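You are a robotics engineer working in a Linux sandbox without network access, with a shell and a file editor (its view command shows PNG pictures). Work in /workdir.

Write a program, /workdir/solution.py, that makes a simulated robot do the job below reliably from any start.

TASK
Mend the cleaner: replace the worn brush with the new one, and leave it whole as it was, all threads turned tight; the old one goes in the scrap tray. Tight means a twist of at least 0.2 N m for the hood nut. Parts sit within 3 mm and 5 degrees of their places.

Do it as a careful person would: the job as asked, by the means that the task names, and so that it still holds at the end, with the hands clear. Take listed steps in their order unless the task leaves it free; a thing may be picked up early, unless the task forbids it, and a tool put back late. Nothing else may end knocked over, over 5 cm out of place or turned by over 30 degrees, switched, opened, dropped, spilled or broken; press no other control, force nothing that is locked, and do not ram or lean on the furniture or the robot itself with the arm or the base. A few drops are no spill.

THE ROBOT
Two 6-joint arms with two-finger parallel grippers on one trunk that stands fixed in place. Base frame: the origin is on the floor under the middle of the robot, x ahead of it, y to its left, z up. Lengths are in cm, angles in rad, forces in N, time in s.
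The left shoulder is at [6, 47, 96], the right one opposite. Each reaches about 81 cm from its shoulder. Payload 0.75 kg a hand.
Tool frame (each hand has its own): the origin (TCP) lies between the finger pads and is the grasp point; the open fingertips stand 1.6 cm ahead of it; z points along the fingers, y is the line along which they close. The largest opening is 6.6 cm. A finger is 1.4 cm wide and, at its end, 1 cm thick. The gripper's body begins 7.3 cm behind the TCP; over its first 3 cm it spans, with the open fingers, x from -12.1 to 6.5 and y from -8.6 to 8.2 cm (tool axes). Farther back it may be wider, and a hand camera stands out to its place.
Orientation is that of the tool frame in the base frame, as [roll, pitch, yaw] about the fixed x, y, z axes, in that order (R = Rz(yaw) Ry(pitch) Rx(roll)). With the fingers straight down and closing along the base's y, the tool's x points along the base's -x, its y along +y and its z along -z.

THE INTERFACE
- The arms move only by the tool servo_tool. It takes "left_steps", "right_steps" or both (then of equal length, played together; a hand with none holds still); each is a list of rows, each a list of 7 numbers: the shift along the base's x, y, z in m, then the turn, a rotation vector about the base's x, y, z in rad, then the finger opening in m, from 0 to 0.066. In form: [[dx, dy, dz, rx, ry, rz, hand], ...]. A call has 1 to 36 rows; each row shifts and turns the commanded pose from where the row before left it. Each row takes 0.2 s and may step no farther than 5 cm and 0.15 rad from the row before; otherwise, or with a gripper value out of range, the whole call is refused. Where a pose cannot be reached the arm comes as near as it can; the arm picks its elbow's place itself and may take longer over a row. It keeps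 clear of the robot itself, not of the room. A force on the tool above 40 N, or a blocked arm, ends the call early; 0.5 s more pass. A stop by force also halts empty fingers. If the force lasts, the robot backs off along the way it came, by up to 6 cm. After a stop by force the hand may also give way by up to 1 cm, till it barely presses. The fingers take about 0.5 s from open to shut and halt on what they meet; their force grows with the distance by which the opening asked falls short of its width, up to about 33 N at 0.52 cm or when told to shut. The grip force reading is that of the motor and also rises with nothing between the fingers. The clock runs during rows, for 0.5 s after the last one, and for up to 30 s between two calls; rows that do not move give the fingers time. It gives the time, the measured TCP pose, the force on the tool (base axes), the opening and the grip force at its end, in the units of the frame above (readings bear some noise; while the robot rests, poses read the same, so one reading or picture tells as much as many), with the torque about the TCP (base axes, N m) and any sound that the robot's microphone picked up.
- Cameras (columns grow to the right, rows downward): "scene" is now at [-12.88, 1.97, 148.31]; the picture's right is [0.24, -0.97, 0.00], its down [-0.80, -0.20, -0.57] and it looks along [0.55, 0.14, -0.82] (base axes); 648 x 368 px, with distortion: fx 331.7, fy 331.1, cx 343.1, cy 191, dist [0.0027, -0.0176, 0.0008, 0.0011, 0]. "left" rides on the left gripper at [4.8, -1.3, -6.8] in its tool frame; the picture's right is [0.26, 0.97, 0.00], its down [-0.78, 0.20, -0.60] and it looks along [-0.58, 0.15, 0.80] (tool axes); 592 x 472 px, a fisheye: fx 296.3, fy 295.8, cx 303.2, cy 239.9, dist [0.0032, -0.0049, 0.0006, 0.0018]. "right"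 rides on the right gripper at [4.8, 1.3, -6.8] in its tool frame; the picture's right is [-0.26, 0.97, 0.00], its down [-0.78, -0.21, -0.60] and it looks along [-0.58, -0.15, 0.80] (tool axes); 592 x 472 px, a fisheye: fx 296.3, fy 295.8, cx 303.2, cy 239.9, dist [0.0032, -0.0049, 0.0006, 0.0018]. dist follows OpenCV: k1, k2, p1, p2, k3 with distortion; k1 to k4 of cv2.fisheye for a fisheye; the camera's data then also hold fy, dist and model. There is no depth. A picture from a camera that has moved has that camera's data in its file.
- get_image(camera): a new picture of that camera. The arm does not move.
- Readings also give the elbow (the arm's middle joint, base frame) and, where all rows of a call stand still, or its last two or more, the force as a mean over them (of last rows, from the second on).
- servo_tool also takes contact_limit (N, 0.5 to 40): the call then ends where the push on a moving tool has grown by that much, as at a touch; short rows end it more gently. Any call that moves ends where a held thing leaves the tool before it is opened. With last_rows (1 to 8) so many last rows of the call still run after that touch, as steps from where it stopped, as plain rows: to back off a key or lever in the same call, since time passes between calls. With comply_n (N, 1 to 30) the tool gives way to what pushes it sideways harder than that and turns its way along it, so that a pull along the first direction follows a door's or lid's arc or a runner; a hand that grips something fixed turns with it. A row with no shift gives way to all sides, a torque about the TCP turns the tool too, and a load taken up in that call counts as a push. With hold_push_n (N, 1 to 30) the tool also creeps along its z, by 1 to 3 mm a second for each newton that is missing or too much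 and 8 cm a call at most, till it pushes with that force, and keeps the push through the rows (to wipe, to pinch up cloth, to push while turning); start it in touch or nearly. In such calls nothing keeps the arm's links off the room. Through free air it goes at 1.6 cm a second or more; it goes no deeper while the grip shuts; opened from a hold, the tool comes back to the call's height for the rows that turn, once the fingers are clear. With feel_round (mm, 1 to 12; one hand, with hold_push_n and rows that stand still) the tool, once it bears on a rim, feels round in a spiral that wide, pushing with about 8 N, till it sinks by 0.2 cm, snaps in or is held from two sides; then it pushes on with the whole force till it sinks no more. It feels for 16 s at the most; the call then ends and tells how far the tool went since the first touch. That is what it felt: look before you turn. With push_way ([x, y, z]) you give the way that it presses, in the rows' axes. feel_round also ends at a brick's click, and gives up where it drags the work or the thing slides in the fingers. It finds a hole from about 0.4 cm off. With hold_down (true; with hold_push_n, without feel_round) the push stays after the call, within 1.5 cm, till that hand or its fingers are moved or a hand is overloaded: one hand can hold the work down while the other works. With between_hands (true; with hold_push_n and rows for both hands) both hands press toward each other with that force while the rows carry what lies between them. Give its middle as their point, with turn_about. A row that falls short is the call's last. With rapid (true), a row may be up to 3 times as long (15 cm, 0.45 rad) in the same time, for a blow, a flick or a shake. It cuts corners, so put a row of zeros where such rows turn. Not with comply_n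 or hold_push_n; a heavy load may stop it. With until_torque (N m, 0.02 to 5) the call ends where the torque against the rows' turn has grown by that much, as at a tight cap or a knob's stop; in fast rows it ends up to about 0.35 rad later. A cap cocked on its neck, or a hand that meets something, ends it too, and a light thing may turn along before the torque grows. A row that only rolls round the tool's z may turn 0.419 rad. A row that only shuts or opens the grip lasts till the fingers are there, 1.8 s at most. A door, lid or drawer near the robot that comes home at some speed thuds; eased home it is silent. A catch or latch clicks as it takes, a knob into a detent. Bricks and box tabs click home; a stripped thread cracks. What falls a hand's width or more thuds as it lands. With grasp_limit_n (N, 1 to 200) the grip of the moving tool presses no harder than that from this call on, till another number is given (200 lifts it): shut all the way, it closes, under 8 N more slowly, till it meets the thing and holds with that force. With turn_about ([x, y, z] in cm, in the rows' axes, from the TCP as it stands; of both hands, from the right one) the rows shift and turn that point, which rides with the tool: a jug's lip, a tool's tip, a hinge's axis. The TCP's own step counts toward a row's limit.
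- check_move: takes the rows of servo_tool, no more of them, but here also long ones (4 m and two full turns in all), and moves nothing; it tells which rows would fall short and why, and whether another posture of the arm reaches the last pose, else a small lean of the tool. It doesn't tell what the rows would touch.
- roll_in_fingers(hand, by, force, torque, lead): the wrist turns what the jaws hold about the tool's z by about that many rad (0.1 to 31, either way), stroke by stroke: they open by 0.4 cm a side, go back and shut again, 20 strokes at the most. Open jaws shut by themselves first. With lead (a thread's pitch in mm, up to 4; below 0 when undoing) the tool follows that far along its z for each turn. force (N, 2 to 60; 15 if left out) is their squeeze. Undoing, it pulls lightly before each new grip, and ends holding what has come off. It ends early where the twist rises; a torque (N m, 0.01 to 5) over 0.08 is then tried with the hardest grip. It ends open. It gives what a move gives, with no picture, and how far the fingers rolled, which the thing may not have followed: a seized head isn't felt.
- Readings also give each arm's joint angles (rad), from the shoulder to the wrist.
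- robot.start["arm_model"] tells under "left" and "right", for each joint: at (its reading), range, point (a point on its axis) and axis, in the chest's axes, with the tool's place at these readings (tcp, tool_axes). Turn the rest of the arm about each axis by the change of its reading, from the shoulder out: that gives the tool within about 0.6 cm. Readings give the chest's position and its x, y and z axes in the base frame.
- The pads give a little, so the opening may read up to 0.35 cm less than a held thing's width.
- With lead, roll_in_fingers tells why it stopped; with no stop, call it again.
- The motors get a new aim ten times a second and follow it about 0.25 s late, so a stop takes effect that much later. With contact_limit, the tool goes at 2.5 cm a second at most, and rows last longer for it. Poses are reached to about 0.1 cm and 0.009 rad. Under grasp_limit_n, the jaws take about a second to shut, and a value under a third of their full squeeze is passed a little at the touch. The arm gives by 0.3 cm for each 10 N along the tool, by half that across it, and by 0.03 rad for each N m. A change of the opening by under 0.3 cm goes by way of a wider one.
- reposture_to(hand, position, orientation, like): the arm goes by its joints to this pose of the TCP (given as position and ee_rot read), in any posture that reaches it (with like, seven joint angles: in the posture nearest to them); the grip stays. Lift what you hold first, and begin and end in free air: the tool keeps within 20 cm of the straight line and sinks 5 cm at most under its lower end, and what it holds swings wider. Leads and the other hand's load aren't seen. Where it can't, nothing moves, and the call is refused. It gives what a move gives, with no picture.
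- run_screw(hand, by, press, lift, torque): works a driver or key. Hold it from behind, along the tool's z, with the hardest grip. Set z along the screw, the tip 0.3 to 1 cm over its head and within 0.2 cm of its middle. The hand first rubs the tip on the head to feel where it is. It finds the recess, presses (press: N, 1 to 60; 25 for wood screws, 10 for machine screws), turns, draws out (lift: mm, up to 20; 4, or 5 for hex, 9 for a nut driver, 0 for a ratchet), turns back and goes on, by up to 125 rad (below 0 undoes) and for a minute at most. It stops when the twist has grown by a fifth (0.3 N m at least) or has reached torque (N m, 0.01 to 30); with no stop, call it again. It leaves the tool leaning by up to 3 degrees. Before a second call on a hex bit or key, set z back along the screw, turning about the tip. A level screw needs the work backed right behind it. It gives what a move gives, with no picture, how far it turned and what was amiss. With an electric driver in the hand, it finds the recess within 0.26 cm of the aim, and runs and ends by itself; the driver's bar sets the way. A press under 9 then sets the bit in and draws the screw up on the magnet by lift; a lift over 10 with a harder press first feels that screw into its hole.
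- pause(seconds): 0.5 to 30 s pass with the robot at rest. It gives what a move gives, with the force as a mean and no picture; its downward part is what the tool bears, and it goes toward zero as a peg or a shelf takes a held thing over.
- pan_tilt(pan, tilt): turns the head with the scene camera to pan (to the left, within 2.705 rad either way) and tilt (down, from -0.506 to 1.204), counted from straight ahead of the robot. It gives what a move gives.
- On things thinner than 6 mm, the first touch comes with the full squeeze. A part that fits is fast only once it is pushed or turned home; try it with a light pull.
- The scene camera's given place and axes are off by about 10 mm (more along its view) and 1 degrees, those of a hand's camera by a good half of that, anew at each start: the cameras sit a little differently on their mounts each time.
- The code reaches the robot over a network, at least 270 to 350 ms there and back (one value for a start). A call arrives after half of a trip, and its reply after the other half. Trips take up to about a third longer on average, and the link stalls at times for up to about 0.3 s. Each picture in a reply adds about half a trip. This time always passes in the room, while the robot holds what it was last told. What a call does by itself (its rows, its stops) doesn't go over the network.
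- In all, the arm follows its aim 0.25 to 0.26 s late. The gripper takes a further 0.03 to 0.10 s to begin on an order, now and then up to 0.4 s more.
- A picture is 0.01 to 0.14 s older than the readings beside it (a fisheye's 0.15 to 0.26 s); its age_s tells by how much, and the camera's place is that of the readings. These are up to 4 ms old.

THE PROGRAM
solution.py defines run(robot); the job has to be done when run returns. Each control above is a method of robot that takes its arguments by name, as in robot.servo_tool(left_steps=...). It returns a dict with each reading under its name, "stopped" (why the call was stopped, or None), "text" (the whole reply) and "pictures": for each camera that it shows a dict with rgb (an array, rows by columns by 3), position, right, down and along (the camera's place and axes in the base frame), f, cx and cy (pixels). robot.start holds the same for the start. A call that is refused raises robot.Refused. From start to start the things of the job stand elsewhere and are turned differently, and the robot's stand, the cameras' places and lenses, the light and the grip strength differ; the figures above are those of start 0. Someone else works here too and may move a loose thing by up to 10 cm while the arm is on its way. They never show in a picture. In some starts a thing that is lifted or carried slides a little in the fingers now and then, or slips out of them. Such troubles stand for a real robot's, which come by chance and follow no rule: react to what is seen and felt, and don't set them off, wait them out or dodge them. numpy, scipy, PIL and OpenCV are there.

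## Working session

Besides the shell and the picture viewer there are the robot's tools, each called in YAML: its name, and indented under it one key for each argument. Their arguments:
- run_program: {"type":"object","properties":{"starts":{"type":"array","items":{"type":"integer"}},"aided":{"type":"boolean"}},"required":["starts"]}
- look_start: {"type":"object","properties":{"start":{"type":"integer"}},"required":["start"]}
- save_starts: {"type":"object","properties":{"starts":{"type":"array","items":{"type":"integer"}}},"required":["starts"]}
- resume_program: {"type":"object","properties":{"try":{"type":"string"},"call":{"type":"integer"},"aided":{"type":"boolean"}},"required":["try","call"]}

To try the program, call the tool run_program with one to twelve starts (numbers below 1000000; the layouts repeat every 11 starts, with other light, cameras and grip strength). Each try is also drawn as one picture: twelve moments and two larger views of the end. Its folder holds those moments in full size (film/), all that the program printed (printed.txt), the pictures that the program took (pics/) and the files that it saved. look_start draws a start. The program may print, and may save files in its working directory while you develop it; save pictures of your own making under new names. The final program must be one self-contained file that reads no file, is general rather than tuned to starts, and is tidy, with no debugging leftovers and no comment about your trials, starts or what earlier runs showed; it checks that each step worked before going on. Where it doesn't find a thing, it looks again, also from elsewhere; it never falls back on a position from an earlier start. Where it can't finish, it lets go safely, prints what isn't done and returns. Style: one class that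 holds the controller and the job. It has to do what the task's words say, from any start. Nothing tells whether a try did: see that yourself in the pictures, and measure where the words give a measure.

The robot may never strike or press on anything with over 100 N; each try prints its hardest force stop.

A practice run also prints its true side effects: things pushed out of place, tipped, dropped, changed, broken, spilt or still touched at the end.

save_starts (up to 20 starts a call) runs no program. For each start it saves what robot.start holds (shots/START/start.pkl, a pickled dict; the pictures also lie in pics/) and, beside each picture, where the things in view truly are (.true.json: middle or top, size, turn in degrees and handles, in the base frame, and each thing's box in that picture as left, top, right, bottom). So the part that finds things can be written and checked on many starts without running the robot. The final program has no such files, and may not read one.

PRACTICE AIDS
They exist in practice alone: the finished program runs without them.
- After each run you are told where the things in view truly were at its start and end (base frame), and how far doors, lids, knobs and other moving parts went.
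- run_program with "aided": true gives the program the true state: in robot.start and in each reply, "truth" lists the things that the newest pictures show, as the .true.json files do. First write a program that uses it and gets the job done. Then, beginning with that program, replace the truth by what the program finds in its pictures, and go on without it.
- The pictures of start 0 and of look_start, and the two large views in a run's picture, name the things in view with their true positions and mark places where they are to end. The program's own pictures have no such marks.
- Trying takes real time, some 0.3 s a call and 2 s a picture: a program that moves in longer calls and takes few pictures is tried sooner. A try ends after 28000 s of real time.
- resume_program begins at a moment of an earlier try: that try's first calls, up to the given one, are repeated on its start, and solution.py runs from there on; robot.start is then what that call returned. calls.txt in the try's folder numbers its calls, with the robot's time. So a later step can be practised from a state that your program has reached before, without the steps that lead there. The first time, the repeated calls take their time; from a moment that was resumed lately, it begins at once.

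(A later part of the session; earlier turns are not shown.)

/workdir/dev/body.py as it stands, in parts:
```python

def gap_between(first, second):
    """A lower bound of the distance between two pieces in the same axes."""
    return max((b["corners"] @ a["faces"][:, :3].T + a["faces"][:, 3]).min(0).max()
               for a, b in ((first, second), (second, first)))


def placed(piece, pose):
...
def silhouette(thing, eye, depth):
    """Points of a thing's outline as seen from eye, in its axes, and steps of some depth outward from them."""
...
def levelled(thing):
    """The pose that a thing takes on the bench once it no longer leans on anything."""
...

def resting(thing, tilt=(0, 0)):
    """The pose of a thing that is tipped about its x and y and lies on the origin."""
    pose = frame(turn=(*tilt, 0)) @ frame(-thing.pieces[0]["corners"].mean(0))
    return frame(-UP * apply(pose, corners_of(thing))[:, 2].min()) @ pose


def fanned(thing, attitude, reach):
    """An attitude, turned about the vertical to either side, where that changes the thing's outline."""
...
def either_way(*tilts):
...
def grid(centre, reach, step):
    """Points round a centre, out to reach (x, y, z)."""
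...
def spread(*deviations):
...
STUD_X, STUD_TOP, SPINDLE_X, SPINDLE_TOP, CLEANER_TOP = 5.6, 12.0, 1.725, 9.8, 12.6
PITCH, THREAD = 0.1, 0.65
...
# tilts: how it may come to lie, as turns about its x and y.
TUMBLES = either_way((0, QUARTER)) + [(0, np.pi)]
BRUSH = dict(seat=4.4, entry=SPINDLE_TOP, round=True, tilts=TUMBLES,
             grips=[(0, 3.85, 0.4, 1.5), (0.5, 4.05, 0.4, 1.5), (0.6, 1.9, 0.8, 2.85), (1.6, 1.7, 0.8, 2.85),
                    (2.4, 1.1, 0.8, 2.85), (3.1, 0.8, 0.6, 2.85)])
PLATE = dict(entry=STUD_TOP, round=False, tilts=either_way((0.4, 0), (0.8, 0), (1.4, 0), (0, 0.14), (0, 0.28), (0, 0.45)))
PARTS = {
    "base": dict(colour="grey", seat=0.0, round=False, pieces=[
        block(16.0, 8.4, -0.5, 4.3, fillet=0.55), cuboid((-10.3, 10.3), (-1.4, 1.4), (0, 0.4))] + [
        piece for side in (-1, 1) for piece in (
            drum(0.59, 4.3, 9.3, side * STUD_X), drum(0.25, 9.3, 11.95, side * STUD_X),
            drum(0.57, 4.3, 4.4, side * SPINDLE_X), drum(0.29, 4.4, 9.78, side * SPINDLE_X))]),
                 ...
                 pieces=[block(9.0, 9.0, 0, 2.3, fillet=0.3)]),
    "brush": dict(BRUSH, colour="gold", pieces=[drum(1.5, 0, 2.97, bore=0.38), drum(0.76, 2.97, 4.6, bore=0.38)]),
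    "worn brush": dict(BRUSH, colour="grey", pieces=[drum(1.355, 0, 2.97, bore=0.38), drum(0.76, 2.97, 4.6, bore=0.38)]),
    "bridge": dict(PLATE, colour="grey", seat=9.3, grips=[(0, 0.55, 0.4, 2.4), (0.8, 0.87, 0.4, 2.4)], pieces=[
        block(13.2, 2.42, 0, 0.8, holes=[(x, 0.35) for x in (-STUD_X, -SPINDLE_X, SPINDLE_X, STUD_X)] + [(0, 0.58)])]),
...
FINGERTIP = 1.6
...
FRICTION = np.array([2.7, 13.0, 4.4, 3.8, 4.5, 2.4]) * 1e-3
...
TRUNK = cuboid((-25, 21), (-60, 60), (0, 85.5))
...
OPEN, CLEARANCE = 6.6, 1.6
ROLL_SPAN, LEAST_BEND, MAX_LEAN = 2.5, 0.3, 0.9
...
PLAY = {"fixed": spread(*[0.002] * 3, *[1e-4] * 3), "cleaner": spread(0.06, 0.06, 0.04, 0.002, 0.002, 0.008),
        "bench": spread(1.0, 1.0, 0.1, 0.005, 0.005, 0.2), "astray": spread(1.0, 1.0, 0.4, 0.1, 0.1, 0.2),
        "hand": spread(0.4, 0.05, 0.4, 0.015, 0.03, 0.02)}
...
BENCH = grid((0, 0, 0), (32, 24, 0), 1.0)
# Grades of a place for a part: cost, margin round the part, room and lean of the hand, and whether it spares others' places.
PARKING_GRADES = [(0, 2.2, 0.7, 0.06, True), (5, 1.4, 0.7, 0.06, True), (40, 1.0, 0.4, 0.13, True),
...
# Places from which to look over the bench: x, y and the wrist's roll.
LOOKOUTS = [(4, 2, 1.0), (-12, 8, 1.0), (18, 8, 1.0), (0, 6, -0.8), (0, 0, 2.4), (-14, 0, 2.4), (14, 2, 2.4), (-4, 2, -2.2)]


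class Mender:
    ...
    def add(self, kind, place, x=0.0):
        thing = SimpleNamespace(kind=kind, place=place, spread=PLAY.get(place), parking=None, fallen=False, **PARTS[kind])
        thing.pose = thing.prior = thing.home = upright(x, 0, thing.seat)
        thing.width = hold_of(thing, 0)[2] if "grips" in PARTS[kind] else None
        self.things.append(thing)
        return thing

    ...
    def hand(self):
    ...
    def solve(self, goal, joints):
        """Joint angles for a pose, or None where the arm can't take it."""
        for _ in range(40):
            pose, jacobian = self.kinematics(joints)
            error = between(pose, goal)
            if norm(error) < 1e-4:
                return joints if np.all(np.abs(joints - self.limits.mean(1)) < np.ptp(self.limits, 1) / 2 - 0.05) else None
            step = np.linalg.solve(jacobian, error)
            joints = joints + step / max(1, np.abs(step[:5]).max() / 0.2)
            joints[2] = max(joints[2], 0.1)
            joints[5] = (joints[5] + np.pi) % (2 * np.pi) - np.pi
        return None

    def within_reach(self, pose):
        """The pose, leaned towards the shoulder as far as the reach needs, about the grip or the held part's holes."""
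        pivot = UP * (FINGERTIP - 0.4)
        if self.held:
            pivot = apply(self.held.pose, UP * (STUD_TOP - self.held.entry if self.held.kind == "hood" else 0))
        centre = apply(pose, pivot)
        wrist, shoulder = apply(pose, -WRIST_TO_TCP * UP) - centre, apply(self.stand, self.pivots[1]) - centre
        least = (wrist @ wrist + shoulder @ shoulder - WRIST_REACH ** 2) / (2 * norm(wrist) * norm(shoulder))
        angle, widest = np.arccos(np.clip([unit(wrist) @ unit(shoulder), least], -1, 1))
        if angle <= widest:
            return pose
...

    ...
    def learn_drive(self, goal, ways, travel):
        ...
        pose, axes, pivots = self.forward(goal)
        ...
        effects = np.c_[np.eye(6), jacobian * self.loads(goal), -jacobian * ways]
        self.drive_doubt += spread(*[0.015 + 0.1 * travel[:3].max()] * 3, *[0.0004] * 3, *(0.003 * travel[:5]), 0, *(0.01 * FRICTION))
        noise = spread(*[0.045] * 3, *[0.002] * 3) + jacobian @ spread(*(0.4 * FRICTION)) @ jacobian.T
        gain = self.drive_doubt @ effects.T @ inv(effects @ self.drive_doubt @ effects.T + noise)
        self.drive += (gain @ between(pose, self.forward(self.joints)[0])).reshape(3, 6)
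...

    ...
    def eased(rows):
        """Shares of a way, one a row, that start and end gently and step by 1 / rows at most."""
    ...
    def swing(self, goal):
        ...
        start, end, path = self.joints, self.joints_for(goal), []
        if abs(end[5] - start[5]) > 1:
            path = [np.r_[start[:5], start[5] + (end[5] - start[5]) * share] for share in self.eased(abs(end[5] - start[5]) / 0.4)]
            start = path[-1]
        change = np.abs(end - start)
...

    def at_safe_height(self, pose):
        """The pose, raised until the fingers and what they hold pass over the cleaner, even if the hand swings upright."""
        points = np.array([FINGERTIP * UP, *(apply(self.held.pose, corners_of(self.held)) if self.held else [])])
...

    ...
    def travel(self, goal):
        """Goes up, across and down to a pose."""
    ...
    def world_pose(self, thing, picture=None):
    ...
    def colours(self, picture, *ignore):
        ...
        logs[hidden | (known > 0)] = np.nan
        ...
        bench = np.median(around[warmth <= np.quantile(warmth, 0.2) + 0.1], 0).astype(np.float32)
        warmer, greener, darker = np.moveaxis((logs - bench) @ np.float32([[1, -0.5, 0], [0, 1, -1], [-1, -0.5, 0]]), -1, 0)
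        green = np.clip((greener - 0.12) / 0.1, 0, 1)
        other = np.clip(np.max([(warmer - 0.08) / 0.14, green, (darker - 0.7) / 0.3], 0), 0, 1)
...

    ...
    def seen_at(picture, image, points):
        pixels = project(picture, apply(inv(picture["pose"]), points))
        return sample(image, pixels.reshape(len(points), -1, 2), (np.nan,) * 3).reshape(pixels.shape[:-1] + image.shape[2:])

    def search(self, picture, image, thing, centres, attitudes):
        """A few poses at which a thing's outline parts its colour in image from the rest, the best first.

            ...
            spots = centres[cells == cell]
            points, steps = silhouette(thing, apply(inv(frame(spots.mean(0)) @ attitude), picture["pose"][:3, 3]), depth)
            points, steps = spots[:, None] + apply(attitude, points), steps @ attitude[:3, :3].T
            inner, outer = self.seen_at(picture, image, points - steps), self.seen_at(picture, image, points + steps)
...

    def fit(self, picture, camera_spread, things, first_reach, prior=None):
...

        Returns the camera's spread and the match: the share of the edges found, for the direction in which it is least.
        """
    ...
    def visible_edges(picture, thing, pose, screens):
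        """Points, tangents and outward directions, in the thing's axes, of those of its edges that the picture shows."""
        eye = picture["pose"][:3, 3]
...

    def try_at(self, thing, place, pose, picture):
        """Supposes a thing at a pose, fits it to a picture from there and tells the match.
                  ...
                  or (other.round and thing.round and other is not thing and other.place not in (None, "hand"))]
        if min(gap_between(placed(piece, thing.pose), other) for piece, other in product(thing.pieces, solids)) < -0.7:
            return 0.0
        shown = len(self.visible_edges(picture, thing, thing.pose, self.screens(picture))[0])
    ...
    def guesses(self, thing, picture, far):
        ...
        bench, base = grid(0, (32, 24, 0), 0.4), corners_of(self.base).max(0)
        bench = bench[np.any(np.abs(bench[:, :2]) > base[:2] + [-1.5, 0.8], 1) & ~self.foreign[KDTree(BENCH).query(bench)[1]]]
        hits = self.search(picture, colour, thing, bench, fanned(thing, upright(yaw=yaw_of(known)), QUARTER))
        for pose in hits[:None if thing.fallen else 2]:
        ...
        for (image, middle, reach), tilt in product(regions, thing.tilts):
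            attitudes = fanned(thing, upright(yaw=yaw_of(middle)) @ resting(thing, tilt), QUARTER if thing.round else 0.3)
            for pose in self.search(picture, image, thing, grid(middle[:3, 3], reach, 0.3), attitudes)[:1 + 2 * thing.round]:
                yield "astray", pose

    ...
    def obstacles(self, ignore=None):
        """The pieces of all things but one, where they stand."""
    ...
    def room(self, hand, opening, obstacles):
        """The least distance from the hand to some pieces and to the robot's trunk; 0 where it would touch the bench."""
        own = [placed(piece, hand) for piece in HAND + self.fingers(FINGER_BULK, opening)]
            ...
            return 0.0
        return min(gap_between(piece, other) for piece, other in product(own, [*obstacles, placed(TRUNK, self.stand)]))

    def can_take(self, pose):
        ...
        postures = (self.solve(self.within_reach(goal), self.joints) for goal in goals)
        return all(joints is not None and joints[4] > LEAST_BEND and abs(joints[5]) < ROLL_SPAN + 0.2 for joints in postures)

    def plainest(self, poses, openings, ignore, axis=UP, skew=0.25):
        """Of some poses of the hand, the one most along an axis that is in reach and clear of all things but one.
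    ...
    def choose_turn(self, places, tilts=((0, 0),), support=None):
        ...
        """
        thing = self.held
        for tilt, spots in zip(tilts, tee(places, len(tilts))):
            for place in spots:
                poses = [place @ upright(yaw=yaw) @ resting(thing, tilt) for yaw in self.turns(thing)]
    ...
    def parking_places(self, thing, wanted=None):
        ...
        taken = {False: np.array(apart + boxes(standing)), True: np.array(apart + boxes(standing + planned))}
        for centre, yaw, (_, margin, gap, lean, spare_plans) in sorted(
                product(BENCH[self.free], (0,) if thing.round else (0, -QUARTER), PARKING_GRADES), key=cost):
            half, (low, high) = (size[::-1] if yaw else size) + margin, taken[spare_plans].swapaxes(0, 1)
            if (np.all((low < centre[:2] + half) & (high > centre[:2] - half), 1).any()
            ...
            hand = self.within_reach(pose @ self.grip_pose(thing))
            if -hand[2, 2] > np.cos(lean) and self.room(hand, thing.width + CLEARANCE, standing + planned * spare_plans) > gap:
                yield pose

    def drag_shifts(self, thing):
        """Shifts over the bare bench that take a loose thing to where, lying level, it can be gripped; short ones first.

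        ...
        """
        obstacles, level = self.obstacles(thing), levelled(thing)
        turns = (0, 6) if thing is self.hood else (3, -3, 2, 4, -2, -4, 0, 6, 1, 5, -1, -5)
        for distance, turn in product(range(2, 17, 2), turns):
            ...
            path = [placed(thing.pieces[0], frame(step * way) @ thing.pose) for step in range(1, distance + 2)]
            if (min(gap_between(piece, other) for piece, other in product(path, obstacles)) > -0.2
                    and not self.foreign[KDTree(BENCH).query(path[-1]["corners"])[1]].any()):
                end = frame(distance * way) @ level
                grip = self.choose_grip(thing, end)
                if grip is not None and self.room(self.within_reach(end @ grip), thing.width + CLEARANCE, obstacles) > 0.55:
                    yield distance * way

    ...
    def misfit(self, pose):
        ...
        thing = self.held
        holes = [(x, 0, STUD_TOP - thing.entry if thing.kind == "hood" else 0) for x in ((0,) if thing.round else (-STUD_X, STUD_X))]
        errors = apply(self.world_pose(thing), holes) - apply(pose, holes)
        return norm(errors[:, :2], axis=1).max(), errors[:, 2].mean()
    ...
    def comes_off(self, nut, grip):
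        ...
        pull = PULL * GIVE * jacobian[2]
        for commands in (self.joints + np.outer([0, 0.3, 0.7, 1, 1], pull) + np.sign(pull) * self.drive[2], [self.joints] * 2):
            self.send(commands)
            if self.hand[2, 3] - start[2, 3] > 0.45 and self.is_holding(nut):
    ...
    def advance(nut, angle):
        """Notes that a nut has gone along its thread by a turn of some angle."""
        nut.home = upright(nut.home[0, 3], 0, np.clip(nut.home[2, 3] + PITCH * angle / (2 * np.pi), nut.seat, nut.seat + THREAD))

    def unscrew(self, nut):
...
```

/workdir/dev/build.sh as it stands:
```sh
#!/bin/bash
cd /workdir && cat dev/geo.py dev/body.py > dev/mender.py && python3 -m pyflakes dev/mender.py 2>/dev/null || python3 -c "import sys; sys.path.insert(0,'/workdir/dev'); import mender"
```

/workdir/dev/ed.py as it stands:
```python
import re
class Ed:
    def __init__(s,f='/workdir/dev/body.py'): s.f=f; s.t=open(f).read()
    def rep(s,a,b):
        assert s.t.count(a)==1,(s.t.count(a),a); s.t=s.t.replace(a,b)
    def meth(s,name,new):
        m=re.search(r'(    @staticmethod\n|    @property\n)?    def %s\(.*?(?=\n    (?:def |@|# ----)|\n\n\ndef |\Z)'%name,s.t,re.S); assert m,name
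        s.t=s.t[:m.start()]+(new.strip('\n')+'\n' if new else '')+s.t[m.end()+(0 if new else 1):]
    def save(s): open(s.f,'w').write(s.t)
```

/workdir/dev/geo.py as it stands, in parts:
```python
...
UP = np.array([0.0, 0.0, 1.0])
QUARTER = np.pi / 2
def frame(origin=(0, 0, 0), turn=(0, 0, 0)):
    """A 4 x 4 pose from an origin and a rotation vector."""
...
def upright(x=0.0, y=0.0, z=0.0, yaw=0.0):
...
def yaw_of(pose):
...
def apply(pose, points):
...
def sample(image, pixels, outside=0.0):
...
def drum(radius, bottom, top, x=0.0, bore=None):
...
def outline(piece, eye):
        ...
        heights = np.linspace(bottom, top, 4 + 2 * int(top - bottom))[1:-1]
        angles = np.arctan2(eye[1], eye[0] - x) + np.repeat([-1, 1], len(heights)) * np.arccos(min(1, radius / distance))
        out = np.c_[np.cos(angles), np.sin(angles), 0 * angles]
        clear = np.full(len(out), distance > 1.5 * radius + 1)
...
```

```bash
cd /workdir/dev; cat > /tmp/wrap.py <<'E'
from ed import Ed
g=Ed('/workdir/dev/geo.py')
g.rep('''        angles = np.arctan2(eye[1], eye[0] - x) + np.repeat([-1, 1], len(heights)) * np.arccos(min(1, radius / distance))
''','''        sides = np.repeat([-1, 1], len(heights))
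        angles = np.arctan2(eye[1], eye[0] - x) + sides * np.arccos(min(1, radius / distance))
''')
g.save()
e=Ed()
e.rep('''PLATE = dict(entry=STUD_TOP, round=False, tilts=either_way((0.4, 0), (0.8, 0), (1.4, 0), (0, 0.14), (0, 0.28), (0, 0.45)))
''','''PLATE = dict(entry=STUD_TOP, round=False,
             tilts=either_way((0.4, 0), (0.8, 0), (1.4, 0), (0, 0.14), (0, 0.28), (0, 0.45)))
''')
e.rep('''    "worn brush": dict(BRUSH, colour="grey", pieces=[drum(1.355, 0, 2.97, bore=0.38), drum(0.76, 2.97, 4.6, bore=0.38)]),
''','''    "worn brush": dict(BRUSH, colour="grey", pieces=[drum(1.355, 0, 2.97, bore=0.38), HUB]),
''')
e.rep('''drum(1.5, 0, 2.97, bore=0.38), drum(0.76, 2.97, 4.6, bore=0.38)]''','''drum(1.5, 0, 2.97, bore=0.38), HUB]''')
e.rep('''TUMBLES = ''','''HUB = drum(0.76, 2.97, 4.6, bore=0.38)
TUMBLES = ''')
e.rep('''# Grades of a place for a part: cost, margin round the part, room and lean of the hand, and whether it spares others' places.''',
'''# Grades of a place to park: cost, margin round the part, room and lean of the hand, whether it spares others' places.''')
e.rep('''LOOKOUTS = [(4, 2, 1.0), (-12, 8, 1.0), (18, 8, 1.0), (0, 6, -0.8), (0, 0, 2.4), (-14, 0, 2.4), (14, 2, 2.4), (-4, 2, -2.2)]''',
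'''LOOKOUTS = [(4, 2, 1.0), (-12, 8, 1.0), (18, 8, 1.0), (0, 6, -0.8), (0, 0, 2.4), (-14, 0, 2.4), (14, 2, 2.4),
            (-4, 2, -2.2)]''')
e.rep('''        thing = SimpleNamespace(kind=kind, place=place, spread=PLAY.get(place), parking=None, fallen=False, **PARTS[kind])
''','''        thing = SimpleNamespace(**PARTS[kind], kind=kind, place=place, spread=PLAY.get(place), parking=None,
                                fallen=False, match=0.0)
''')
e.rep('''                return joints if np.all(np.abs(joints - self.limits.mean(1)) < np.ptp(self.limits, 1) / 2 - 0.05) else None
''','''                return joints if np.all((self.limits.T - joints) * [[-1], [1]] > 0.05) else None
''')
e.rep('''        self.drive_doubt += spread(*[0.015 + 0.1 * travel[:3].max()] * 3, *[0.0004] * 3, *(0.003 * travel[:5]), 0, *(0.01 * FRICTION))
''','''        self.drive_doubt += spread(*[0.015 + 0.1 * travel[:3].max()] * 3, *[0.0004] * 3,
                                   *(0.003 * travel[:5]), 0, *(0.01 * FRICTION))
''')
e.rep('''        if abs(end[5] - start[5]) > 1:
            path = [np.r_[start[:5], start[5] + (end[5] - start[5]) * share] for share in self.eased(abs(end[5] - start[5]) / 0.4)]
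''','''        roll = end[5] - start[5]
        if abs(roll) > 1:
            path = [np.r_[start[:5], start[5] + roll * share] for share in self.eased(abs(roll) / 0.4)]
''')
e.rep('''"""The pose, raised until the fingers and what they hold pass over the cleaner, even if the hand swings upright."""''',
'''"""The pose, raised until the fingers and their load pass over the cleaner, even if the hand swings upright."""''')
e.rep('''        warmer, greener, darker = np.moveaxis((logs - bench) @ np.float32([[1, -0.5, 0], [0, 1, -1], [-1, -0.5, 0]]), -1, 0)
''','''        shades = np.float32([[1, -0.5, 0], [0, 1, -1], [-1, -0.5, 0]])
        warmer, greener, darker = np.moveaxis((logs - bench) @ shades, -1, 0)
''')
e.rep('''        return sample(image, pixels.reshape(len(points), -1, 2), (np.nan,) * 3).reshape(pixels.shape[:-1] + image.shape[2:])
''','''        values = sample(image, pixels.reshape(len(points), -1, 2), (np.nan,) * 3)
        return values.reshape(pixels.shape[:-1] + image.shape[2:])
''')
e.rep('''            points, steps = silhouette(thing, apply(inv(frame(spots.mean(0)) @ attitude), picture["pose"][:3, 3]), depth)
''','''            eye = apply(inv(frame(spots.mean(0)) @ attitude), picture["pose"][:3, 3])
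            points, steps = silhouette(thing, eye, depth)
''')
e.rep('''        Returns the camera's spread and the match: the share of the edges found, for the direction in which it is least.''','''        Returns the camera's spread and the match: the share of the edges found, for the direction in which it is least.''')
e.rep('''"""Points, tangents and outward directions, in the thing's axes, of those of its edges that the picture shows."""''',
'''"""Points, tangents and outward directions, in a thing's axes, of those of its edges that a picture shows."""''')
e.rep('''        bench = bench[np.any(np.abs(bench[:, :2]) > base[:2] + [-1.5, 0.8], 1) & ~self.foreign[KDTree(BENCH).query(bench)[1]]]
''','''        bench = bench[np.any(np.abs(bench[:, :2]) > base[:2] + [-1.5, 0.8], 1) & ~self.is_foreign(bench)]
''')
e.rep('''                    and not self.foreign[KDTree(BENCH).query(path[-1]["corners"])[1]].any()):
''','''                    and not self.is_foreign(path[-1]["corners"]).any()):
''')
e.rep('''    def try_at(self''','''    def is_foreign(self, points):
        """Which points lie where the bench ends or where something stands that has no part in the job."""
        return self.foreign[KDTree(BENCH).query(points)[1]]

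    def try_at(self''')
e.rep('''            attitudes = fanned(thing, upright(yaw=yaw_of(middle)) @ resting(thing, tilt), QUARTER if thing.round else 0.3)
            for pose in self.search(picture, image, thing, grid(middle[:3, 3], reach, 0.3), attitudes)[:1 + 2 * thing.round]:
''','''            turn, count = (QUARTER, 3) if thing.round else (0.3, 1)
            attitudes = fanned(thing, upright(yaw=yaw_of(middle)) @ resting(thing, tilt), turn)
            for pose in self.search(picture, image, thing, grid(middle[:3, 3], reach, 0.3), attitudes)[:count]:
''')
e.rep('''        return min(gap_between(piece, other) for piece, other in product(own, [*obstacles, placed(TRUNK, self.stand)]))''','''        return least_gap(own, [*obstacles, placed(TRUNK, self.stand)])''')
e.rep('''"""The least distance from the hand to some pieces and to the robot's trunk; 0 where it would touch the bench."""''',
'''"""The least distance from the hand to some pieces and to the robot's trunk; 0 where it touches the bench."""''')
e.rep('''def gap_between(first, second):
    """A lower bound of the distance between two pieces in the same axes."""
    return max((b["corners"] @ a["faces"][:, :3].T + a["faces"][:, 3]).min(0).max()
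               for a, b in ((first, second), (second, first)))
''','''def least_gap(pieces, others):
    """A lower bound of the distance between two sets of pieces in the same axes; below 0 where they overlap."""
    def apart(first, second):
        return (second["corners"] @ first["faces"][:, :3].T + first["faces"][:, 3]).min(0).max()

    return min(max(apart(piece, other), apart(other, piece)) for piece, other in product(pieces, others))
''')
e.rep('''        if min(gap_between(placed(piece, thing.pose), other) for piece, other in product(thing.pieces, solids)) < -0.7:
''','''        if least_gap([placed(piece, thing.pose) for piece in thing.pieces], solids) < -0.7:
''')
e.rep('''            if (min(gap_between(piece, other) for piece, other in product(path, obstacles)) > -0.2
                    and not self.is_foreign(path[-1]["corners"]).any()):
''','''            if least_gap(path, obstacles) > -0.2 and not self.is_foreign(path[-1]["corners"]).any():
''')
e.rep('''        return all(joints is not None and joints[4] > LEAST_BEND and abs(joints[5]) < ROLL_SPAN + 0.2 for joints in postures)
''','''        return all(joints is not None and joints[4] > LEAST_BEND and abs(joints[5]) < ROLL_SPAN + 0.2
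                   for joints in postures)
''')
e.rep('''            half, (low, high) = (size[::-1] if yaw else size) + margin, taken[spare_plans].swapaxes(0, 1)''','''            half, (low, high) = (size[::-1] if yaw else size) + margin, taken[polite].swapaxes(0, 1)''')
e.rep('''(_, margin, gap, lean, spare_plans) in''','''(_, margin, gap, lean, polite) in''')
e.rep('''            if -hand[2, 2] > np.cos(lean) and self.room(hand, thing.width + CLEARANCE, standing + planned * spare_plans) > gap:
''','''            obstacles = standing + planned if polite else standing
            if -hand[2, 2] > np.cos(lean) and self.room(hand, thing.width + CLEARANCE, obstacles) > gap:
''')
e.rep('''"""Shifts over the bare bench that take a loose thing to where, lying level, it can be gripped; short ones first.''','''"""Shifts over the bare bench that take a loose thing to where, lying level, it can be gripped; short first.''')
e.rep('''                if grip is not None and self.room(self.within_reach(end @ grip), thing.width + CLEARANCE, obstacles) > 0.55:
''','''                if grip is not None and self.room(self.within_reach(end @ grip), opening, obstacles) > 0.55:
''')
e.rep('''        obstacles, level = self.obstacles(thing), levelled(thing)
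''','''        obstacles, level, opening = self.obstacles(thing), levelled(thing), thing.width + CLEARANCE
''')
e.rep('''        holes = [(x, 0, STUD_TOP - thing.entry if thing.kind == "hood" else 0) for x in ((0,) if thing.round else (-STUD_X, STUD_X))]
        errors''','''        holes = holes_of(thing)
        errors''')
e.rep('''        pivot = UP * (FINGERTIP - 0.4)
        if self.held:
            pivot = apply(self.held.pose, UP * (STUD_TOP - self.held.entry if self.held.kind == "hood" else 0))
''','''        pivot = apply(self.held.pose, holes_of(self.held).mean(0)) if self.held else UP * (FINGERTIP - 0.4)
''')
e.rep('''        thing = self.held
        holes = holes_of(thing)
        errors = apply(self.world_pose(thing), holes) - apply(pose, holes)''','''        holes = holes_of(self.held)
        errors = apply(self.world_pose(self.held), holes) - apply(pose, holes)''')
e.rep('''def resting(thing''','''def holes_of(thing):
    """Where its pins go into a part."""
    height = STUD_TOP - thing.entry if thing.kind == "hood" else 0
    return np.array([(x, 0, height) for x in ((0,) if thing.round else (-STUD_X, STUD_X))])


def resting(thing''')
e.rep('''        nut.home = upright(nut.home[0, 3], 0, np.clip(nut.home[2, 3] + PITCH * angle / (2 * np.pi), nut.seat, nut.seat + THREAD))
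''','''        height = np.clip(nut.home[2, 3] + PITCH * angle / (2 * np.pi), nut.seat, nut.seat + THREAD)
        nut.home = upright(nut.home[0, 3], 0, height)
''')
e.rep('''        for commands in (self.joints + np.outer([0, 0.3, 0.7, 1, 1], pull) + np.sign(pull) * self.drive[2], [self.joints] * 2):
''','''        rising = self.joints + np.outer([0, 0.3, 0.7, 1, 1], pull) + np.sign(pull) * self.drive[2]
        for commands in (rising, [self.joints] * 2):
''')
e.save()
E
python3 /tmp/wrap.py && ./build.sh; awk 'length>120{print FILENAME":"FNR": "length": "$0}' geo.py body.py; grep -n gap_between *.py | grep -v body_v
```

```text
geo.py:160: 121:         angles = np.arctan2(eye[1], eye[0] - x) + np.repeat([-1, 1], len(heights)) * np.arccos(min(1, radius / distance))
body.py:89: 122: PLATE = dict(entry=STUD_TOP, round=False, tilts=either_way((0.4, 0), (0.8, 0), (1.4, 0), (0, 0.14), (0, 0.28), (0, 0.45)))
body.py:99: 121:     "worn brush": dict(BRUSH, colour="grey", pieces=[drum(1.355, 0, 2.97, bore=0.38), drum(0.76, 2.97, 4.6, bore=0.38)]),
body.py:151: 125: # Grades of a place for a part: cost, margin round the part, room and lean of the hand, and whether it spares others' places.
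body.py:155: 124: LOOKOUTS = [(4, 2, 1.0), (-12, 8, 1.0), (18, 8, 1.0), (0, 6, -0.8), (0, 0, 2.4), (-14, 0, 2.4), (14, 2, 2.4), (-4, 2, -2.2)]
body.py:193: 122:         thing = SimpleNamespace(kind=kind, place=place, spread=PLAY.get(place), parking=None, fallen=False, **PARTS[kind])
body.py:239: 123:                 return joints if np.all(np.abs(joints - self.limits.mean(1)) < np.ptp(self.limits, 1) / 2 - 0.05) else None
body.py:307: 134:         self.drive_doubt += spread(*[0.015 + 0.1 * travel[:3].max()] * 3, *[0.0004] * 3, *(0.003 * travel[:5]), 0, *(0.01 * FRICTION))
body.py:350: 131:             path = [np.r_[start[:5], start[5] + (end[5] - start[5]) * share] for share in self.eased(abs(end[5] - start[5]) / 0.4)]
body.py:357: 123:         """The pose, raised until the fingers and what they hold pass over the cleaner, even if the hand swings upright."""
body.py:431: 122:         """Each pixel's colour, and how red, gold, grey or like the bench it is; NaN where something known is in front."""
body.py:447: 124:         warmer, greener, darker = np.moveaxis((logs - bench) @ np.float32([[1, -0.5, 0], [0, 1, -1], [-1, -0.5, 0]]), -1, 0)
body.py:456: 124:         return sample(image, pixels.reshape(len(points), -1, 2), (np.nan,) * 3).reshape(pixels.shape[:-1] + image.shape[2:])
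body.py:472: 121:             points, steps = silhouette(thing, apply(inv(frame(spots.mean(0)) @ attitude), picture["pose"][:3, 3]), depth)
body.py:544: 121:         """Points, tangents and outward directions, in the thing's axes, of those of its edges that the picture shows."""
body.py:757: 126:         bench = bench[np.any(np.abs(bench[:, :2]) > base[:2] + [-1.5, 0.8], 1) & ~self.foreign[KDTree(BENCH).query(bench)[1]]]
body.py:771: 122:             attitudes = fanned(thing, upright(yaw=yaw_of(middle)) @ resting(thing, tilt), QUARTER if thing.round else 0.3)
body.py:772: 125:             for pose in self.search(picture, image, thing, grid(middle[:3, 3], reach, 0.3), attitudes)[:1 + 2 * thing.round]:
body.py:826: 121:         """The least distance from the hand to some pieces and to the robot's trunk; 0 where it would touch the bench."""
body.py:836: 125:         return all(joints is not None and joints[4] > LEAST_BEND and abs(joints[5]) < ROLL_SPAN + 0.2 for joints in postures)
body.py:909: 121:             return [(piece["corners"][:, :2].min(0) - extra, piece["corners"][:, :2].max(0) + extra) for piece in pieces]
body.py:925: 127:             if -hand[2, 2] > np.cos(lean) and self.room(hand, thing.width + CLEARANCE, standing + planned * spare_plans) > gap:
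body.py:929: 121:         """Shifts over the bare bench that take a loose thing to where, lying level, it can be gripped; short ones first.
body.py:942: 124:                 if grip is not None and self.room(self.within_reach(end @ grip), thing.width + CLEARANCE, obstacles) > 0.55:
body.py:1126: 133:         holes = [(x, 0, STUD_TOP - thing.entry if thing.kind == "hood" else 0) for x in ((0,) if thing.round else (-STUD_X, STUD_X))]
body.py:1191: 127:         for commands in (self.joints + np.outer([0, 0.3, 0.7, 1, 1], pull) + np.sign(pull) * self.drive[2], [self.joints] * 2):
body.py:1201: 129:         nut.home = upright(nut.home[0, 3], 0, np.clip(nut.home[2, 3] + PITCH * angle / (2 * np.pi), nut.seat, nut.seat + THREAD))
body.py:3:def gap_between(first, second):
body.py:740:        if min(gap_between(placed(piece, thing.pose), other) for piece, other in product(thing.pieces, solids)) < -0.7:
body.py:830:        return min(gap_between(piece, other) for piece, other in product(own, [*obstacles, placed(TRUNK, self.stand)]))
body.py:938:            if (min(gap_between(piece, other) for piece, other in product(path, obstacles)) > -0.2
mender.py:200:def gap_between(first, second):
mender.py:937:        if min(gap_between(placed(piece, thing.pose), other) for piece, other in product(thing.pieces, solids)) < -0.7:
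mender.py:1027:        return min(gap_between(piece, other) for piece, other in product(own, [*obstacles, placed(TRUNK, self.stand)]))
mender.py:1135:            if (min(gap_between(piece, other) for piece, other in product(path, obstacles)) > -0.2
x_scen.py:16:        if min(gap_between(own,o) for o in obs)<0.4 or c[:,1].max()>edge-2 or c[:,0].max()>27 or c[:,0].min()<-25 or m.foreign[KDTree(BENCH).query(c)[1]].any(): continueTraceback (most recent call last):
  File "/tmp/wrap.py", line 1, in <module>
    from ed import Ed
ModuleNotFoundError: No module named 'ed'
```

```bash
cd /workdir/dev; PYTHONPATH=. python3 /tmp/wrap.py && python3 - <<'E'
from ed import Ed
e=Ed()
e.rep('''            return [(piece["corners"][:, :2].min(0) - extra, piece["corners"][:, :2].max(0) + extra) for piece in pieces]
''','''            return [(piece["corners"].min(0)[:2] - extra, piece["corners"].max(0)[:2] + extra) for piece in pieces]
''')
e.rep('''"""Each pixel's colour, and how red, gold, grey or like the bench it is; NaN where something known is in front."""''','''"""Each pixel's colour, and how red, gold, grey or like the bench it is; NaN where a known thing is in front."""''')
e.save()
E
sed -i 's/min(gap_between(own,o) for o in obs)/least_gap([own],obs)/' x_scen.py
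./build.sh; awk 'length>120{print FILENAME":"FNR": "length": "$0}' geo.py body.py; python3 t_spot.py 041_start168:246:6 2>&1 | tail -2
```

```text
041_start168 246 worn brush True astray [ -2.36   7.38   4.47 179.76 178.73] m=0.93 cleaner m=0.92 3.3s
  grip (array([ -2.36,   6.74,   4.29, -89.92,  18.74]), 'room 0.45') 3.8s
```

```bash
cd /workdir; cp dev/body.py dev/body_v7.py; cp dev/geo.py dev/geo_v7.py; cp dev/mender.py solution.py; cp dev/mender.py dev/single_v7.py; cat /tmp/stub.py
```

```text
import sys
sys.path.insert(0, '/workdir/dev')
from dbg import run
```

run_program:
  starts: [300,301,302,303,304,305,306,307,308,309,310,311]
  aided: false

```text
start 300: the program ran to its end; ended at 1329 s after 593 calls; force stops 0; side effects: none; picture: runs/042_start300/film.png
truly, at the start (base frame, cm): new brush middle [48.3, 27.8, 76.3], turned -99.0 degrees; brush hood middle [52.0, 18.8, 81.3], turned -135.0 degrees; splash guard middle [52.0, 18.8, 84.8], turned -135.0 degrees; hood nut middle [55.9, 22.7, 85.9], turned -135.0 degrees; hood nut middle [48.0, 14.8, 85.9], turned -135.0 degrees; scrap top [41.5, 9.4, 74.8], turned 154.0 degrees; scrap tray middle [41.5, 9.3, 75.6], turned 154.0 degrees
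truly, at the end (base frame, cm): bearing bridge middle [52.0, 18.7, 83.7], turned -135.0 degrees; brush hood middle [52.1, 18.7, 81.3], turned -135.0 degrees; splash guard middle [52.0, 18.7, 84.8], turned -135.0 degrees; hood nut middle [55.9, 22.7, 85.9], turned -43.0 degrees; hood nut middle [48.0, 14.8, 85.9], turned -45.0 degrees; worn brush middle [41.4, 9.3, 77.1], turned -129.0 degrees; scrap top [41.5, 9.4, 74.8], turned 154.0 degrees
The cleaner is mended.

start 301: the program ran to its end; ended at 1551 s after 698 calls; force stops 0; side effects: none; picture: runs/042_start301/film.png
truly, at the start (base frame, cm): new brush middle [41.1, 14.0, 76.3], turned 1.0 degrees; brush hood middle [52.0, 11.7, 81.3], turned -135.0 degrees; splash guard middle [52.0, 11.7, 84.8], turned -135.0 degrees; hood nut middle [55.9, 15.6, 85.9], turned -135.0 degrees; hood nut middle [48.0, 7.7, 85.9], turned -135.0 degrees; scrap top [34.3, 3.9, 74.4], turned -135.0 degrees; scrap tray middle [34.3, 3.9, 75.2], turned -135.0 degrees
truly, at the end (base frame, cm): bearing bridge middle [52.0, 11.6, 83.7], turned -135.0 degrees; brush hood middle [52.1, 11.6, 81.3], turned -135.0 degrees; splash guard middle [52.1, 11.7, 84.8], turned -135.0 degrees; hood nut middle [55.9, 15.6, 85.9], turned -34.0 degrees; hood nut middle [48.0, 7.7, 85.9], turned -45.0 degrees; worn brush middle [34.7, 3.7, 76.7], turned -136.0 degrees; scrap top [34.3, 3.9, 74.4], turned -135.0 degrees; scrap tray middle [34.3, 3.9, 75.2], turned -135.0 degrees
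Trying again: the hand didn't get to its place.
The cleaner is mended.

start 302: the program ran to its end; ended at 1381 s after 632 calls; force stops 0; side effects: none; picture: runs/042_start302/film.png
truly, at the start (base frame, cm): new brush middle [54.9, 27.6, 76.3], turned 62.0 degrees; brush hood middle [52.0, 11.7, 81.3], turned -135.0 degrees; splash guard middle [52.0, 11.7, 84.8], turned -135.0 degrees; hood nut middle [55.9, 15.6, 85.9], turned -135.0 degrees; hood nut middle [48.0, 7.7, 85.9], turned -135.0 degrees; scrap top [34.3, 3.9, 74.4], turned -135.0 degrees; scrap tray middle [34.3, 3.9, 75.2], turned -135.0 degrees
truly, at the end (base frame, cm): new brush middle [50.8, 10.5, 80.7], turned 69.0 degrees; bearing bridge middle [52.0, 11.6, 83.7], turned -135.0 degrees; brush hood middle [52.1, 11.6, 81.3], turned -135.0 degrees; splash guard middle [52.0, 11.6, 84.8], turned -135.0 degrees; hood nut middle [55.9, 15.6, 85.9], turned 152.0 degrees; hood nut middle [48.0, 7.7, 85.9], turned -43.0 degrees; worn brush middle [34.4, 4.0, 76.7], turned -157.0 degrees; scrap top [34.3, 3.9, 74.4], turned -135.0 degrees; scrap tray middle [34.3, 3.9, 75.2], turned -135.0 degrees
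The cleaner is mended.

start 303: the program ran to its end; ended at 1422 s after 645 calls; force stops 0; side effects: none; picture: runs/042_start303/film.png
truly, at the start (base frame, cm): new brush middle [53.6, 38.5, 76.3], turned 60.0 degrees; brush hood middle [48.4, 22.3, 81.3], turned -135.0 degrees; splash guard middle [48.4, 22.3, 84.8], turned -135.0 degrees; hood nut middle [52.4, 26.2, 85.9], turned -135.0 degrees; hood nut middle [44.5, 18.3, 85.9], turned -135.0 degrees; scrap top [30.8, 14.5, 74.4], turned -135.0 degrees; scrap tray middle [30.8, 14.5, 75.2], turned -135.0 degrees; leaflet middle [64.3, 4.1, 87.3], turned -125.0 degrees
truly, at the end (base frame, cm): bearing bridge middle [48.5, 22.3, 83.7], turned -135.0 degrees; brush hood middle [48.6, 22.3, 81.3], turned -135.0 degrees; splash guard middle [48.6, 22.3, 84.8], turned -135.0 degrees; hood nut middle [52.4, 26.2, 85.9], turned 31.0 degrees; hood nut middle [44.5, 18.3, 85.9], turned -34.0 degrees; worn brush middle [31.0, 14.7, 76.7], turned -132.0 degrees; scrap top [30.8, 14.5, 74.4], turned -135.0 degrees
Trying again: the guard left the fingers.
Trying again: the guard left the fingers.
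The cleaner is mended.

start 304: the program ran to its end; ended at 1360 s after 610 calls; force stops 0; side effects: none; picture: runs/042_start304/film.png
truly, at the start (base frame, cm): new brush middle [50.6, 28.8, 76.3], turned 52.0 degrees; brush hood middle [55.5, 15.2, 81.3], turned -135.0 degrees; splash guard middle [55.5, 15.2, 84.8], turned -135.0 degrees; hood nut middle [59.5, 19.2, 85.9], turned -135.0 degrees; hood nut middle [51.5, 11.2, 85.9], turned -135.0 degrees; scrap top [42.2, 9.4, 74.6], turned -134.0 degrees; scrap tray middle [42.2, 9.4, 75.5], turned -134.0 degrees
truly, at the end (base frame, cm): bearing bridge middle [55.5, 15.1, 83.7], turned -135.0 degrees; brush hood middle [55.6, 15.2, 81.3], turned -135.0 degrees; splash guard middle [55.5, 15.1, 84.8], turned -135.0 degrees; hood nut middle [59.5, 19.2, 85.9], turned 14.0 degrees; hood nut middle [51.5, 11.2, 85.9], turned -45.0 degrees; worn brush middle [43.0, 9.3, 76.9], turned -134.0 degrees; scrap top [42.2, 9.4, 74.6], turned -134.0 degrees
The cleaner is mended.

start 305: the program ran to its end; ended at 1433 s after 636 calls; force stops 1, the hardest at 40 N; side effects: none; picture: runs/042_start305/film.png
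truly, at the start (base frame, cm): new brush middle [38.0, 9.6, 76.3], turned -131.0 degrees; brush hood middle [52.0, 11.7, 81.3], turned -135.0 degrees; splash guard middle [52.0, 11.7, 84.8], turned -135.0 degrees; hood nut middle [55.9, 15.6, 85.9], turned -135.0 degrees; hood nut middle [48.0, 7.7, 85.9], turned -135.0 degrees; scrap top [52.9, -0.5, 74.4], turned 110.0 degrees; scrap tray middle [52.9, -0.5, 75.2], turned 110.0 degrees; leaflet middle [71.1, -11.2, 87.3], turned -131.0 degrees
truly, at the end (base frame, cm): new brush middle [50.7, 10.5, 80.7], turned -126.0 degrees; bearing bridge middle [52.0, 11.7, 83.7], turned -135.0 degrees; brush hood middle [52.1, 11.7, 81.3], turned -135.0 degrees; splash guard middle [52.1, 11.7, 84.8], turned -135.0 degrees; hood nut middle [55.9, 15.6, 85.9], turned -28.0 degrees; hood nut middle [48.0, 7.7, 85.9], turned -44.0 degrees; worn brush middle [53.5, -0.3, 76.7], turned -66.0 degrees; scrap top [52.9, -0.5, 74.4], turned 110.0 degrees
The cleaner is mended.

start 306: the program ran to its end; ended at 1386 s after 618 calls; force stops 0; side effects: none; picture: runs/042_start306/film.png
truly, at the start (base frame, cm): new brush middle [59.3, 38.0, 76.3], turned -85.0 degrees; brush hood middle [52.0, 18.7, 81.3], turned -135.0 degrees; splash guard middle [52.0, 18.7, 84.8], turned -135.0 degrees; hood nut middle [55.9, 22.7, 85.9], turned -135.0 degrees; hood nut middle [48.0, 14.8, 85.9], turned -135.0 degrees; scrap top [34.3, 11.0, 74.4], turned -135.0 degrees; scrap tray middle [34.3, 11.0, 75.2], turned -135.0 degrees
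truly, at the end (base frame, cm): bearing bridge middle [52.0, 18.7, 83.7], turned -135.0 degrees; brush hood middle [52.1, 18.7, 81.3], turned -135.0 degrees; splash guard middle [52.1, 18.7, 84.8], turned -135.0 degrees; hood nut middle [55.9, 22.7, 85.9], turned -46.0 degrees; hood nut middle [48.0, 14.8, 85.9], turned -36.0 degrees; worn brush middle [34.7, 10.8, 76.7], turned -135.0 degrees; scrap top [34.3, 10.9, 74.4], turned -135.0 degrees
The cleaner is mended.

start 307: the program ran to its end; ended at 1398 s after 636 calls; force stops 0; side effects: none; picture: runs/042_start307/film.png
truly, at the start (base frame, cm): new brush middle [56.3, 38.2, 76.3], turned 62.0 degrees; brush hood middle [55.5, 15.2, 81.3], turned -135.0 degrees; splash guard middle [55.5, 15.2, 84.8], turned -135.0 degrees; hood nut middle [59.5, 19.2, 85.9], turned -135.0 degrees; hood nut middle [51.5, 11.2, 85.9], turned -135.0 degrees; scrap top [44.3, 6.0, 74.6], turned -162.0 degrees; scrap tray middle [44.3, 6.0, 75.5], turned -162.0 degrees; leaflet middle [74.1, -4.8, 87.3], turned -144.0 degrees
truly, at the end (base frame, cm): bearing bridge middle [55.6, 15.2, 83.7], turned -135.0 degrees; brush hood middle [55.6, 15.1, 81.3], turned -135.0 degrees; splash guard middle [55.5, 15.1, 84.8], turned -135.0 degrees; hood nut middle [59.5, 19.2, 85.9], turned 37.0 degrees; hood nut middle [51.5, 11.2, 85.9], turned -91.0 degrees; worn brush middle [44.5, 5.9, 76.9], turned -154.0 degrees; scrap top [44.4, 6.0, 74.6], turned -162.0 degrees
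Trying again: the nut has moved.
The cleaner is mended.

start 308: the program ran to its end; ended at 1358 s after 593 calls; force stops 0; side effects: none; picture: runs/042_start308/film.png
truly, at the start (base frame, cm): new brush middle [52.4, 38.8, 76.3], turned 24.0 degrees; brush hood middle [52.0, 18.7, 81.3], turned -135.0 degrees; splash guard middle [52.0, 18.7, 84.8], turned -135.0 degrees; hood nut middle [55.9, 22.7, 85.9], turned -135.0 degrees; hood nut middle [48.0, 14.8, 85.9], turned -135.0 degrees; scrap top [34.3, 11.0, 74.4], turned -135.0 degrees; scrap tray middle [34.3, 11.0, 75.2], turned -135.0 degrees; leaflet middle [69.9, 2.6, 87.3], turned -142.0 degrees
truly, at the end (base frame, cm): bearing bridge middle [52.0, 18.7, 83.7], turned -135.0 degrees; brush hood middle [52.0, 18.7, 81.3], turned -135.0 degrees; splash guard middle [52.0, 18.7, 84.8], turned -135.0 degrees; hood nut middle [55.9, 22.7, 85.9], turned 30.0 degrees; hood nut middle [48.0, 14.8, 85.9], turned -46.0 degrees; worn brush middle [34.6, 10.6, 76.7], turned -135.0 degrees; scrap top [34.3, 10.9, 74.4], turned -135.0 degrees
The cleaner is mended.

start 309: the program ran to its end; ended at 1413 s after 629 calls; force stops 0; side effects: none; picture: runs/042_start309/film.png
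truly, at the start (base frame, cm): new brush middle [42.3, 15.6, 76.3], turned 53.0 degrees; brush hood middle [52.0, 11.7, 81.3], turned -135.0 degrees; splash guard middle [52.0, 11.7, 84.8], turned -135.0 degrees; hood nut middle [55.9, 15.6, 85.9], turned -135.0 degrees; hood nut middle [48.0, 7.7, 85.9], turned -135.0 degrees; scrap top [34.3, 3.9, 74.4], turned -135.0 degrees; scrap tray middle [34.3, 3.9, 75.2], turned -135.0 degrees
truly, at the end (base frame, cm): bearing bridge middle [52.1, 11.7, 83.7], turned -135.0 degrees; brush hood middle [52.0, 11.6, 81.3], turned -135.0 degrees; splash guard middle [52.0, 11.6, 84.8], turned -135.0 degrees; hood nut middle [55.9, 15.6, 85.9], turned -29.0 degrees; hood nut middle [48.0, 7.7, 85.9], turned -40.0 degrees; worn brush middle [34.8, 3.9, 76.7], turned -135.0 degrees; scrap top [34.3, 3.9, 74.4], turned -135.0 degrees; scrap tray middle [34.3, 3.9, 75.2], turned -135.0 degrees
The cleaner is mended.

start 310: the program ran to its end; ended at 1479 s after 657 calls; force stops 0; side effects: none; picture: runs/042_start310/film.png
truly, at the start (base frame, cm): new brush middle [65.5, 11.0, 76.3], turned -133.0 degrees; brush hood middle [52.0, 11.7, 81.3], turned -135.0 degrees; splash guard middle [52.0, 11.7, 84.8], turned -135.0 degrees; hood nut middle [55.9, 15.6, 85.9], turned -135.0 degrees; hood nut middle [48.0, 7.7, 85.9], turned -135.0 degrees; scrap top [42.9, -0.5, 74.6], turned 5.0 degrees; scrap tray middle [42.9, -0.5, 75.5], turned 5.0 degrees
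truly, at the end (base frame, cm): new brush middle [50.8, 10.5, 80.7], turned -70.0 degrees; bearing bridge middle [52.0, 11.7, 83.7], turned -135.0 degrees; brush hood middle [52.1, 11.7, 81.3], turned -135.0 degrees; splash guard middle [52.1, 11.7, 84.8], turned -135.0 degrees; hood nut middle [55.9, 15.6, 85.9], turned -27.0 degrees; hood nut middle [48.0, 7.7, 85.9], turned -45.0 degrees; worn brush middle [43.3, -0.8, 76.9], turned -87.0 degrees; scrap top [42.9, -0.5, 74.6], turned 5.0 degrees; scrap tray middle [42.9, -0.5, 75.5], turned 5.0 degrees
Trying again: the guard left the fingers.
Trying again: the worn brush left the fingers.
The cleaner is mended.

start 311: the program ran to its end; ended at 1313 s after 588 calls; force stops 0; side effects: none; picture: runs/042_start311/film.png
truly, at the start (base frame, cm): new brush middle [48.3, 27.8, 76.3], turned -99.0 degrees; brush hood middle [52.0, 18.7, 81.3], turned -135.0 degrees; splash guard middle [52.0, 18.7, 84.8], turned -135.0 degrees; hood nut middle [55.9, 22.7, 85.9], turned -135.0 degrees; hood nut middle [48.0, 14.8, 85.9], turned -135.0 degrees; scrap top [41.5, 9.4, 74.8], turned 154.0 degrees; scrap tray middle [41.5, 9.3, 75.6], turned 154.0 degrees
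truly, at the end (base frame, cm): bearing bridge middle [52.0, 18.7, 83.7], turned -135.0 degrees; brush hood middle [52.0, 18.7, 81.3], turned -135.0 degrees; splash guard middle [52.0, 18.6, 84.8], turned -135.0 degrees; hood nut middle [55.9, 22.7, 85.9], turned -45.0 degrees; hood nut middle [48.0, 14.8, 85.9], turned -39.0 degrees; worn brush middle [41.6, 9.2, 77.1], turned -132.0 degrees; scrap top [41.5, 9.4, 74.8], turned 154.0 degrees
The cleaner is mended.
```

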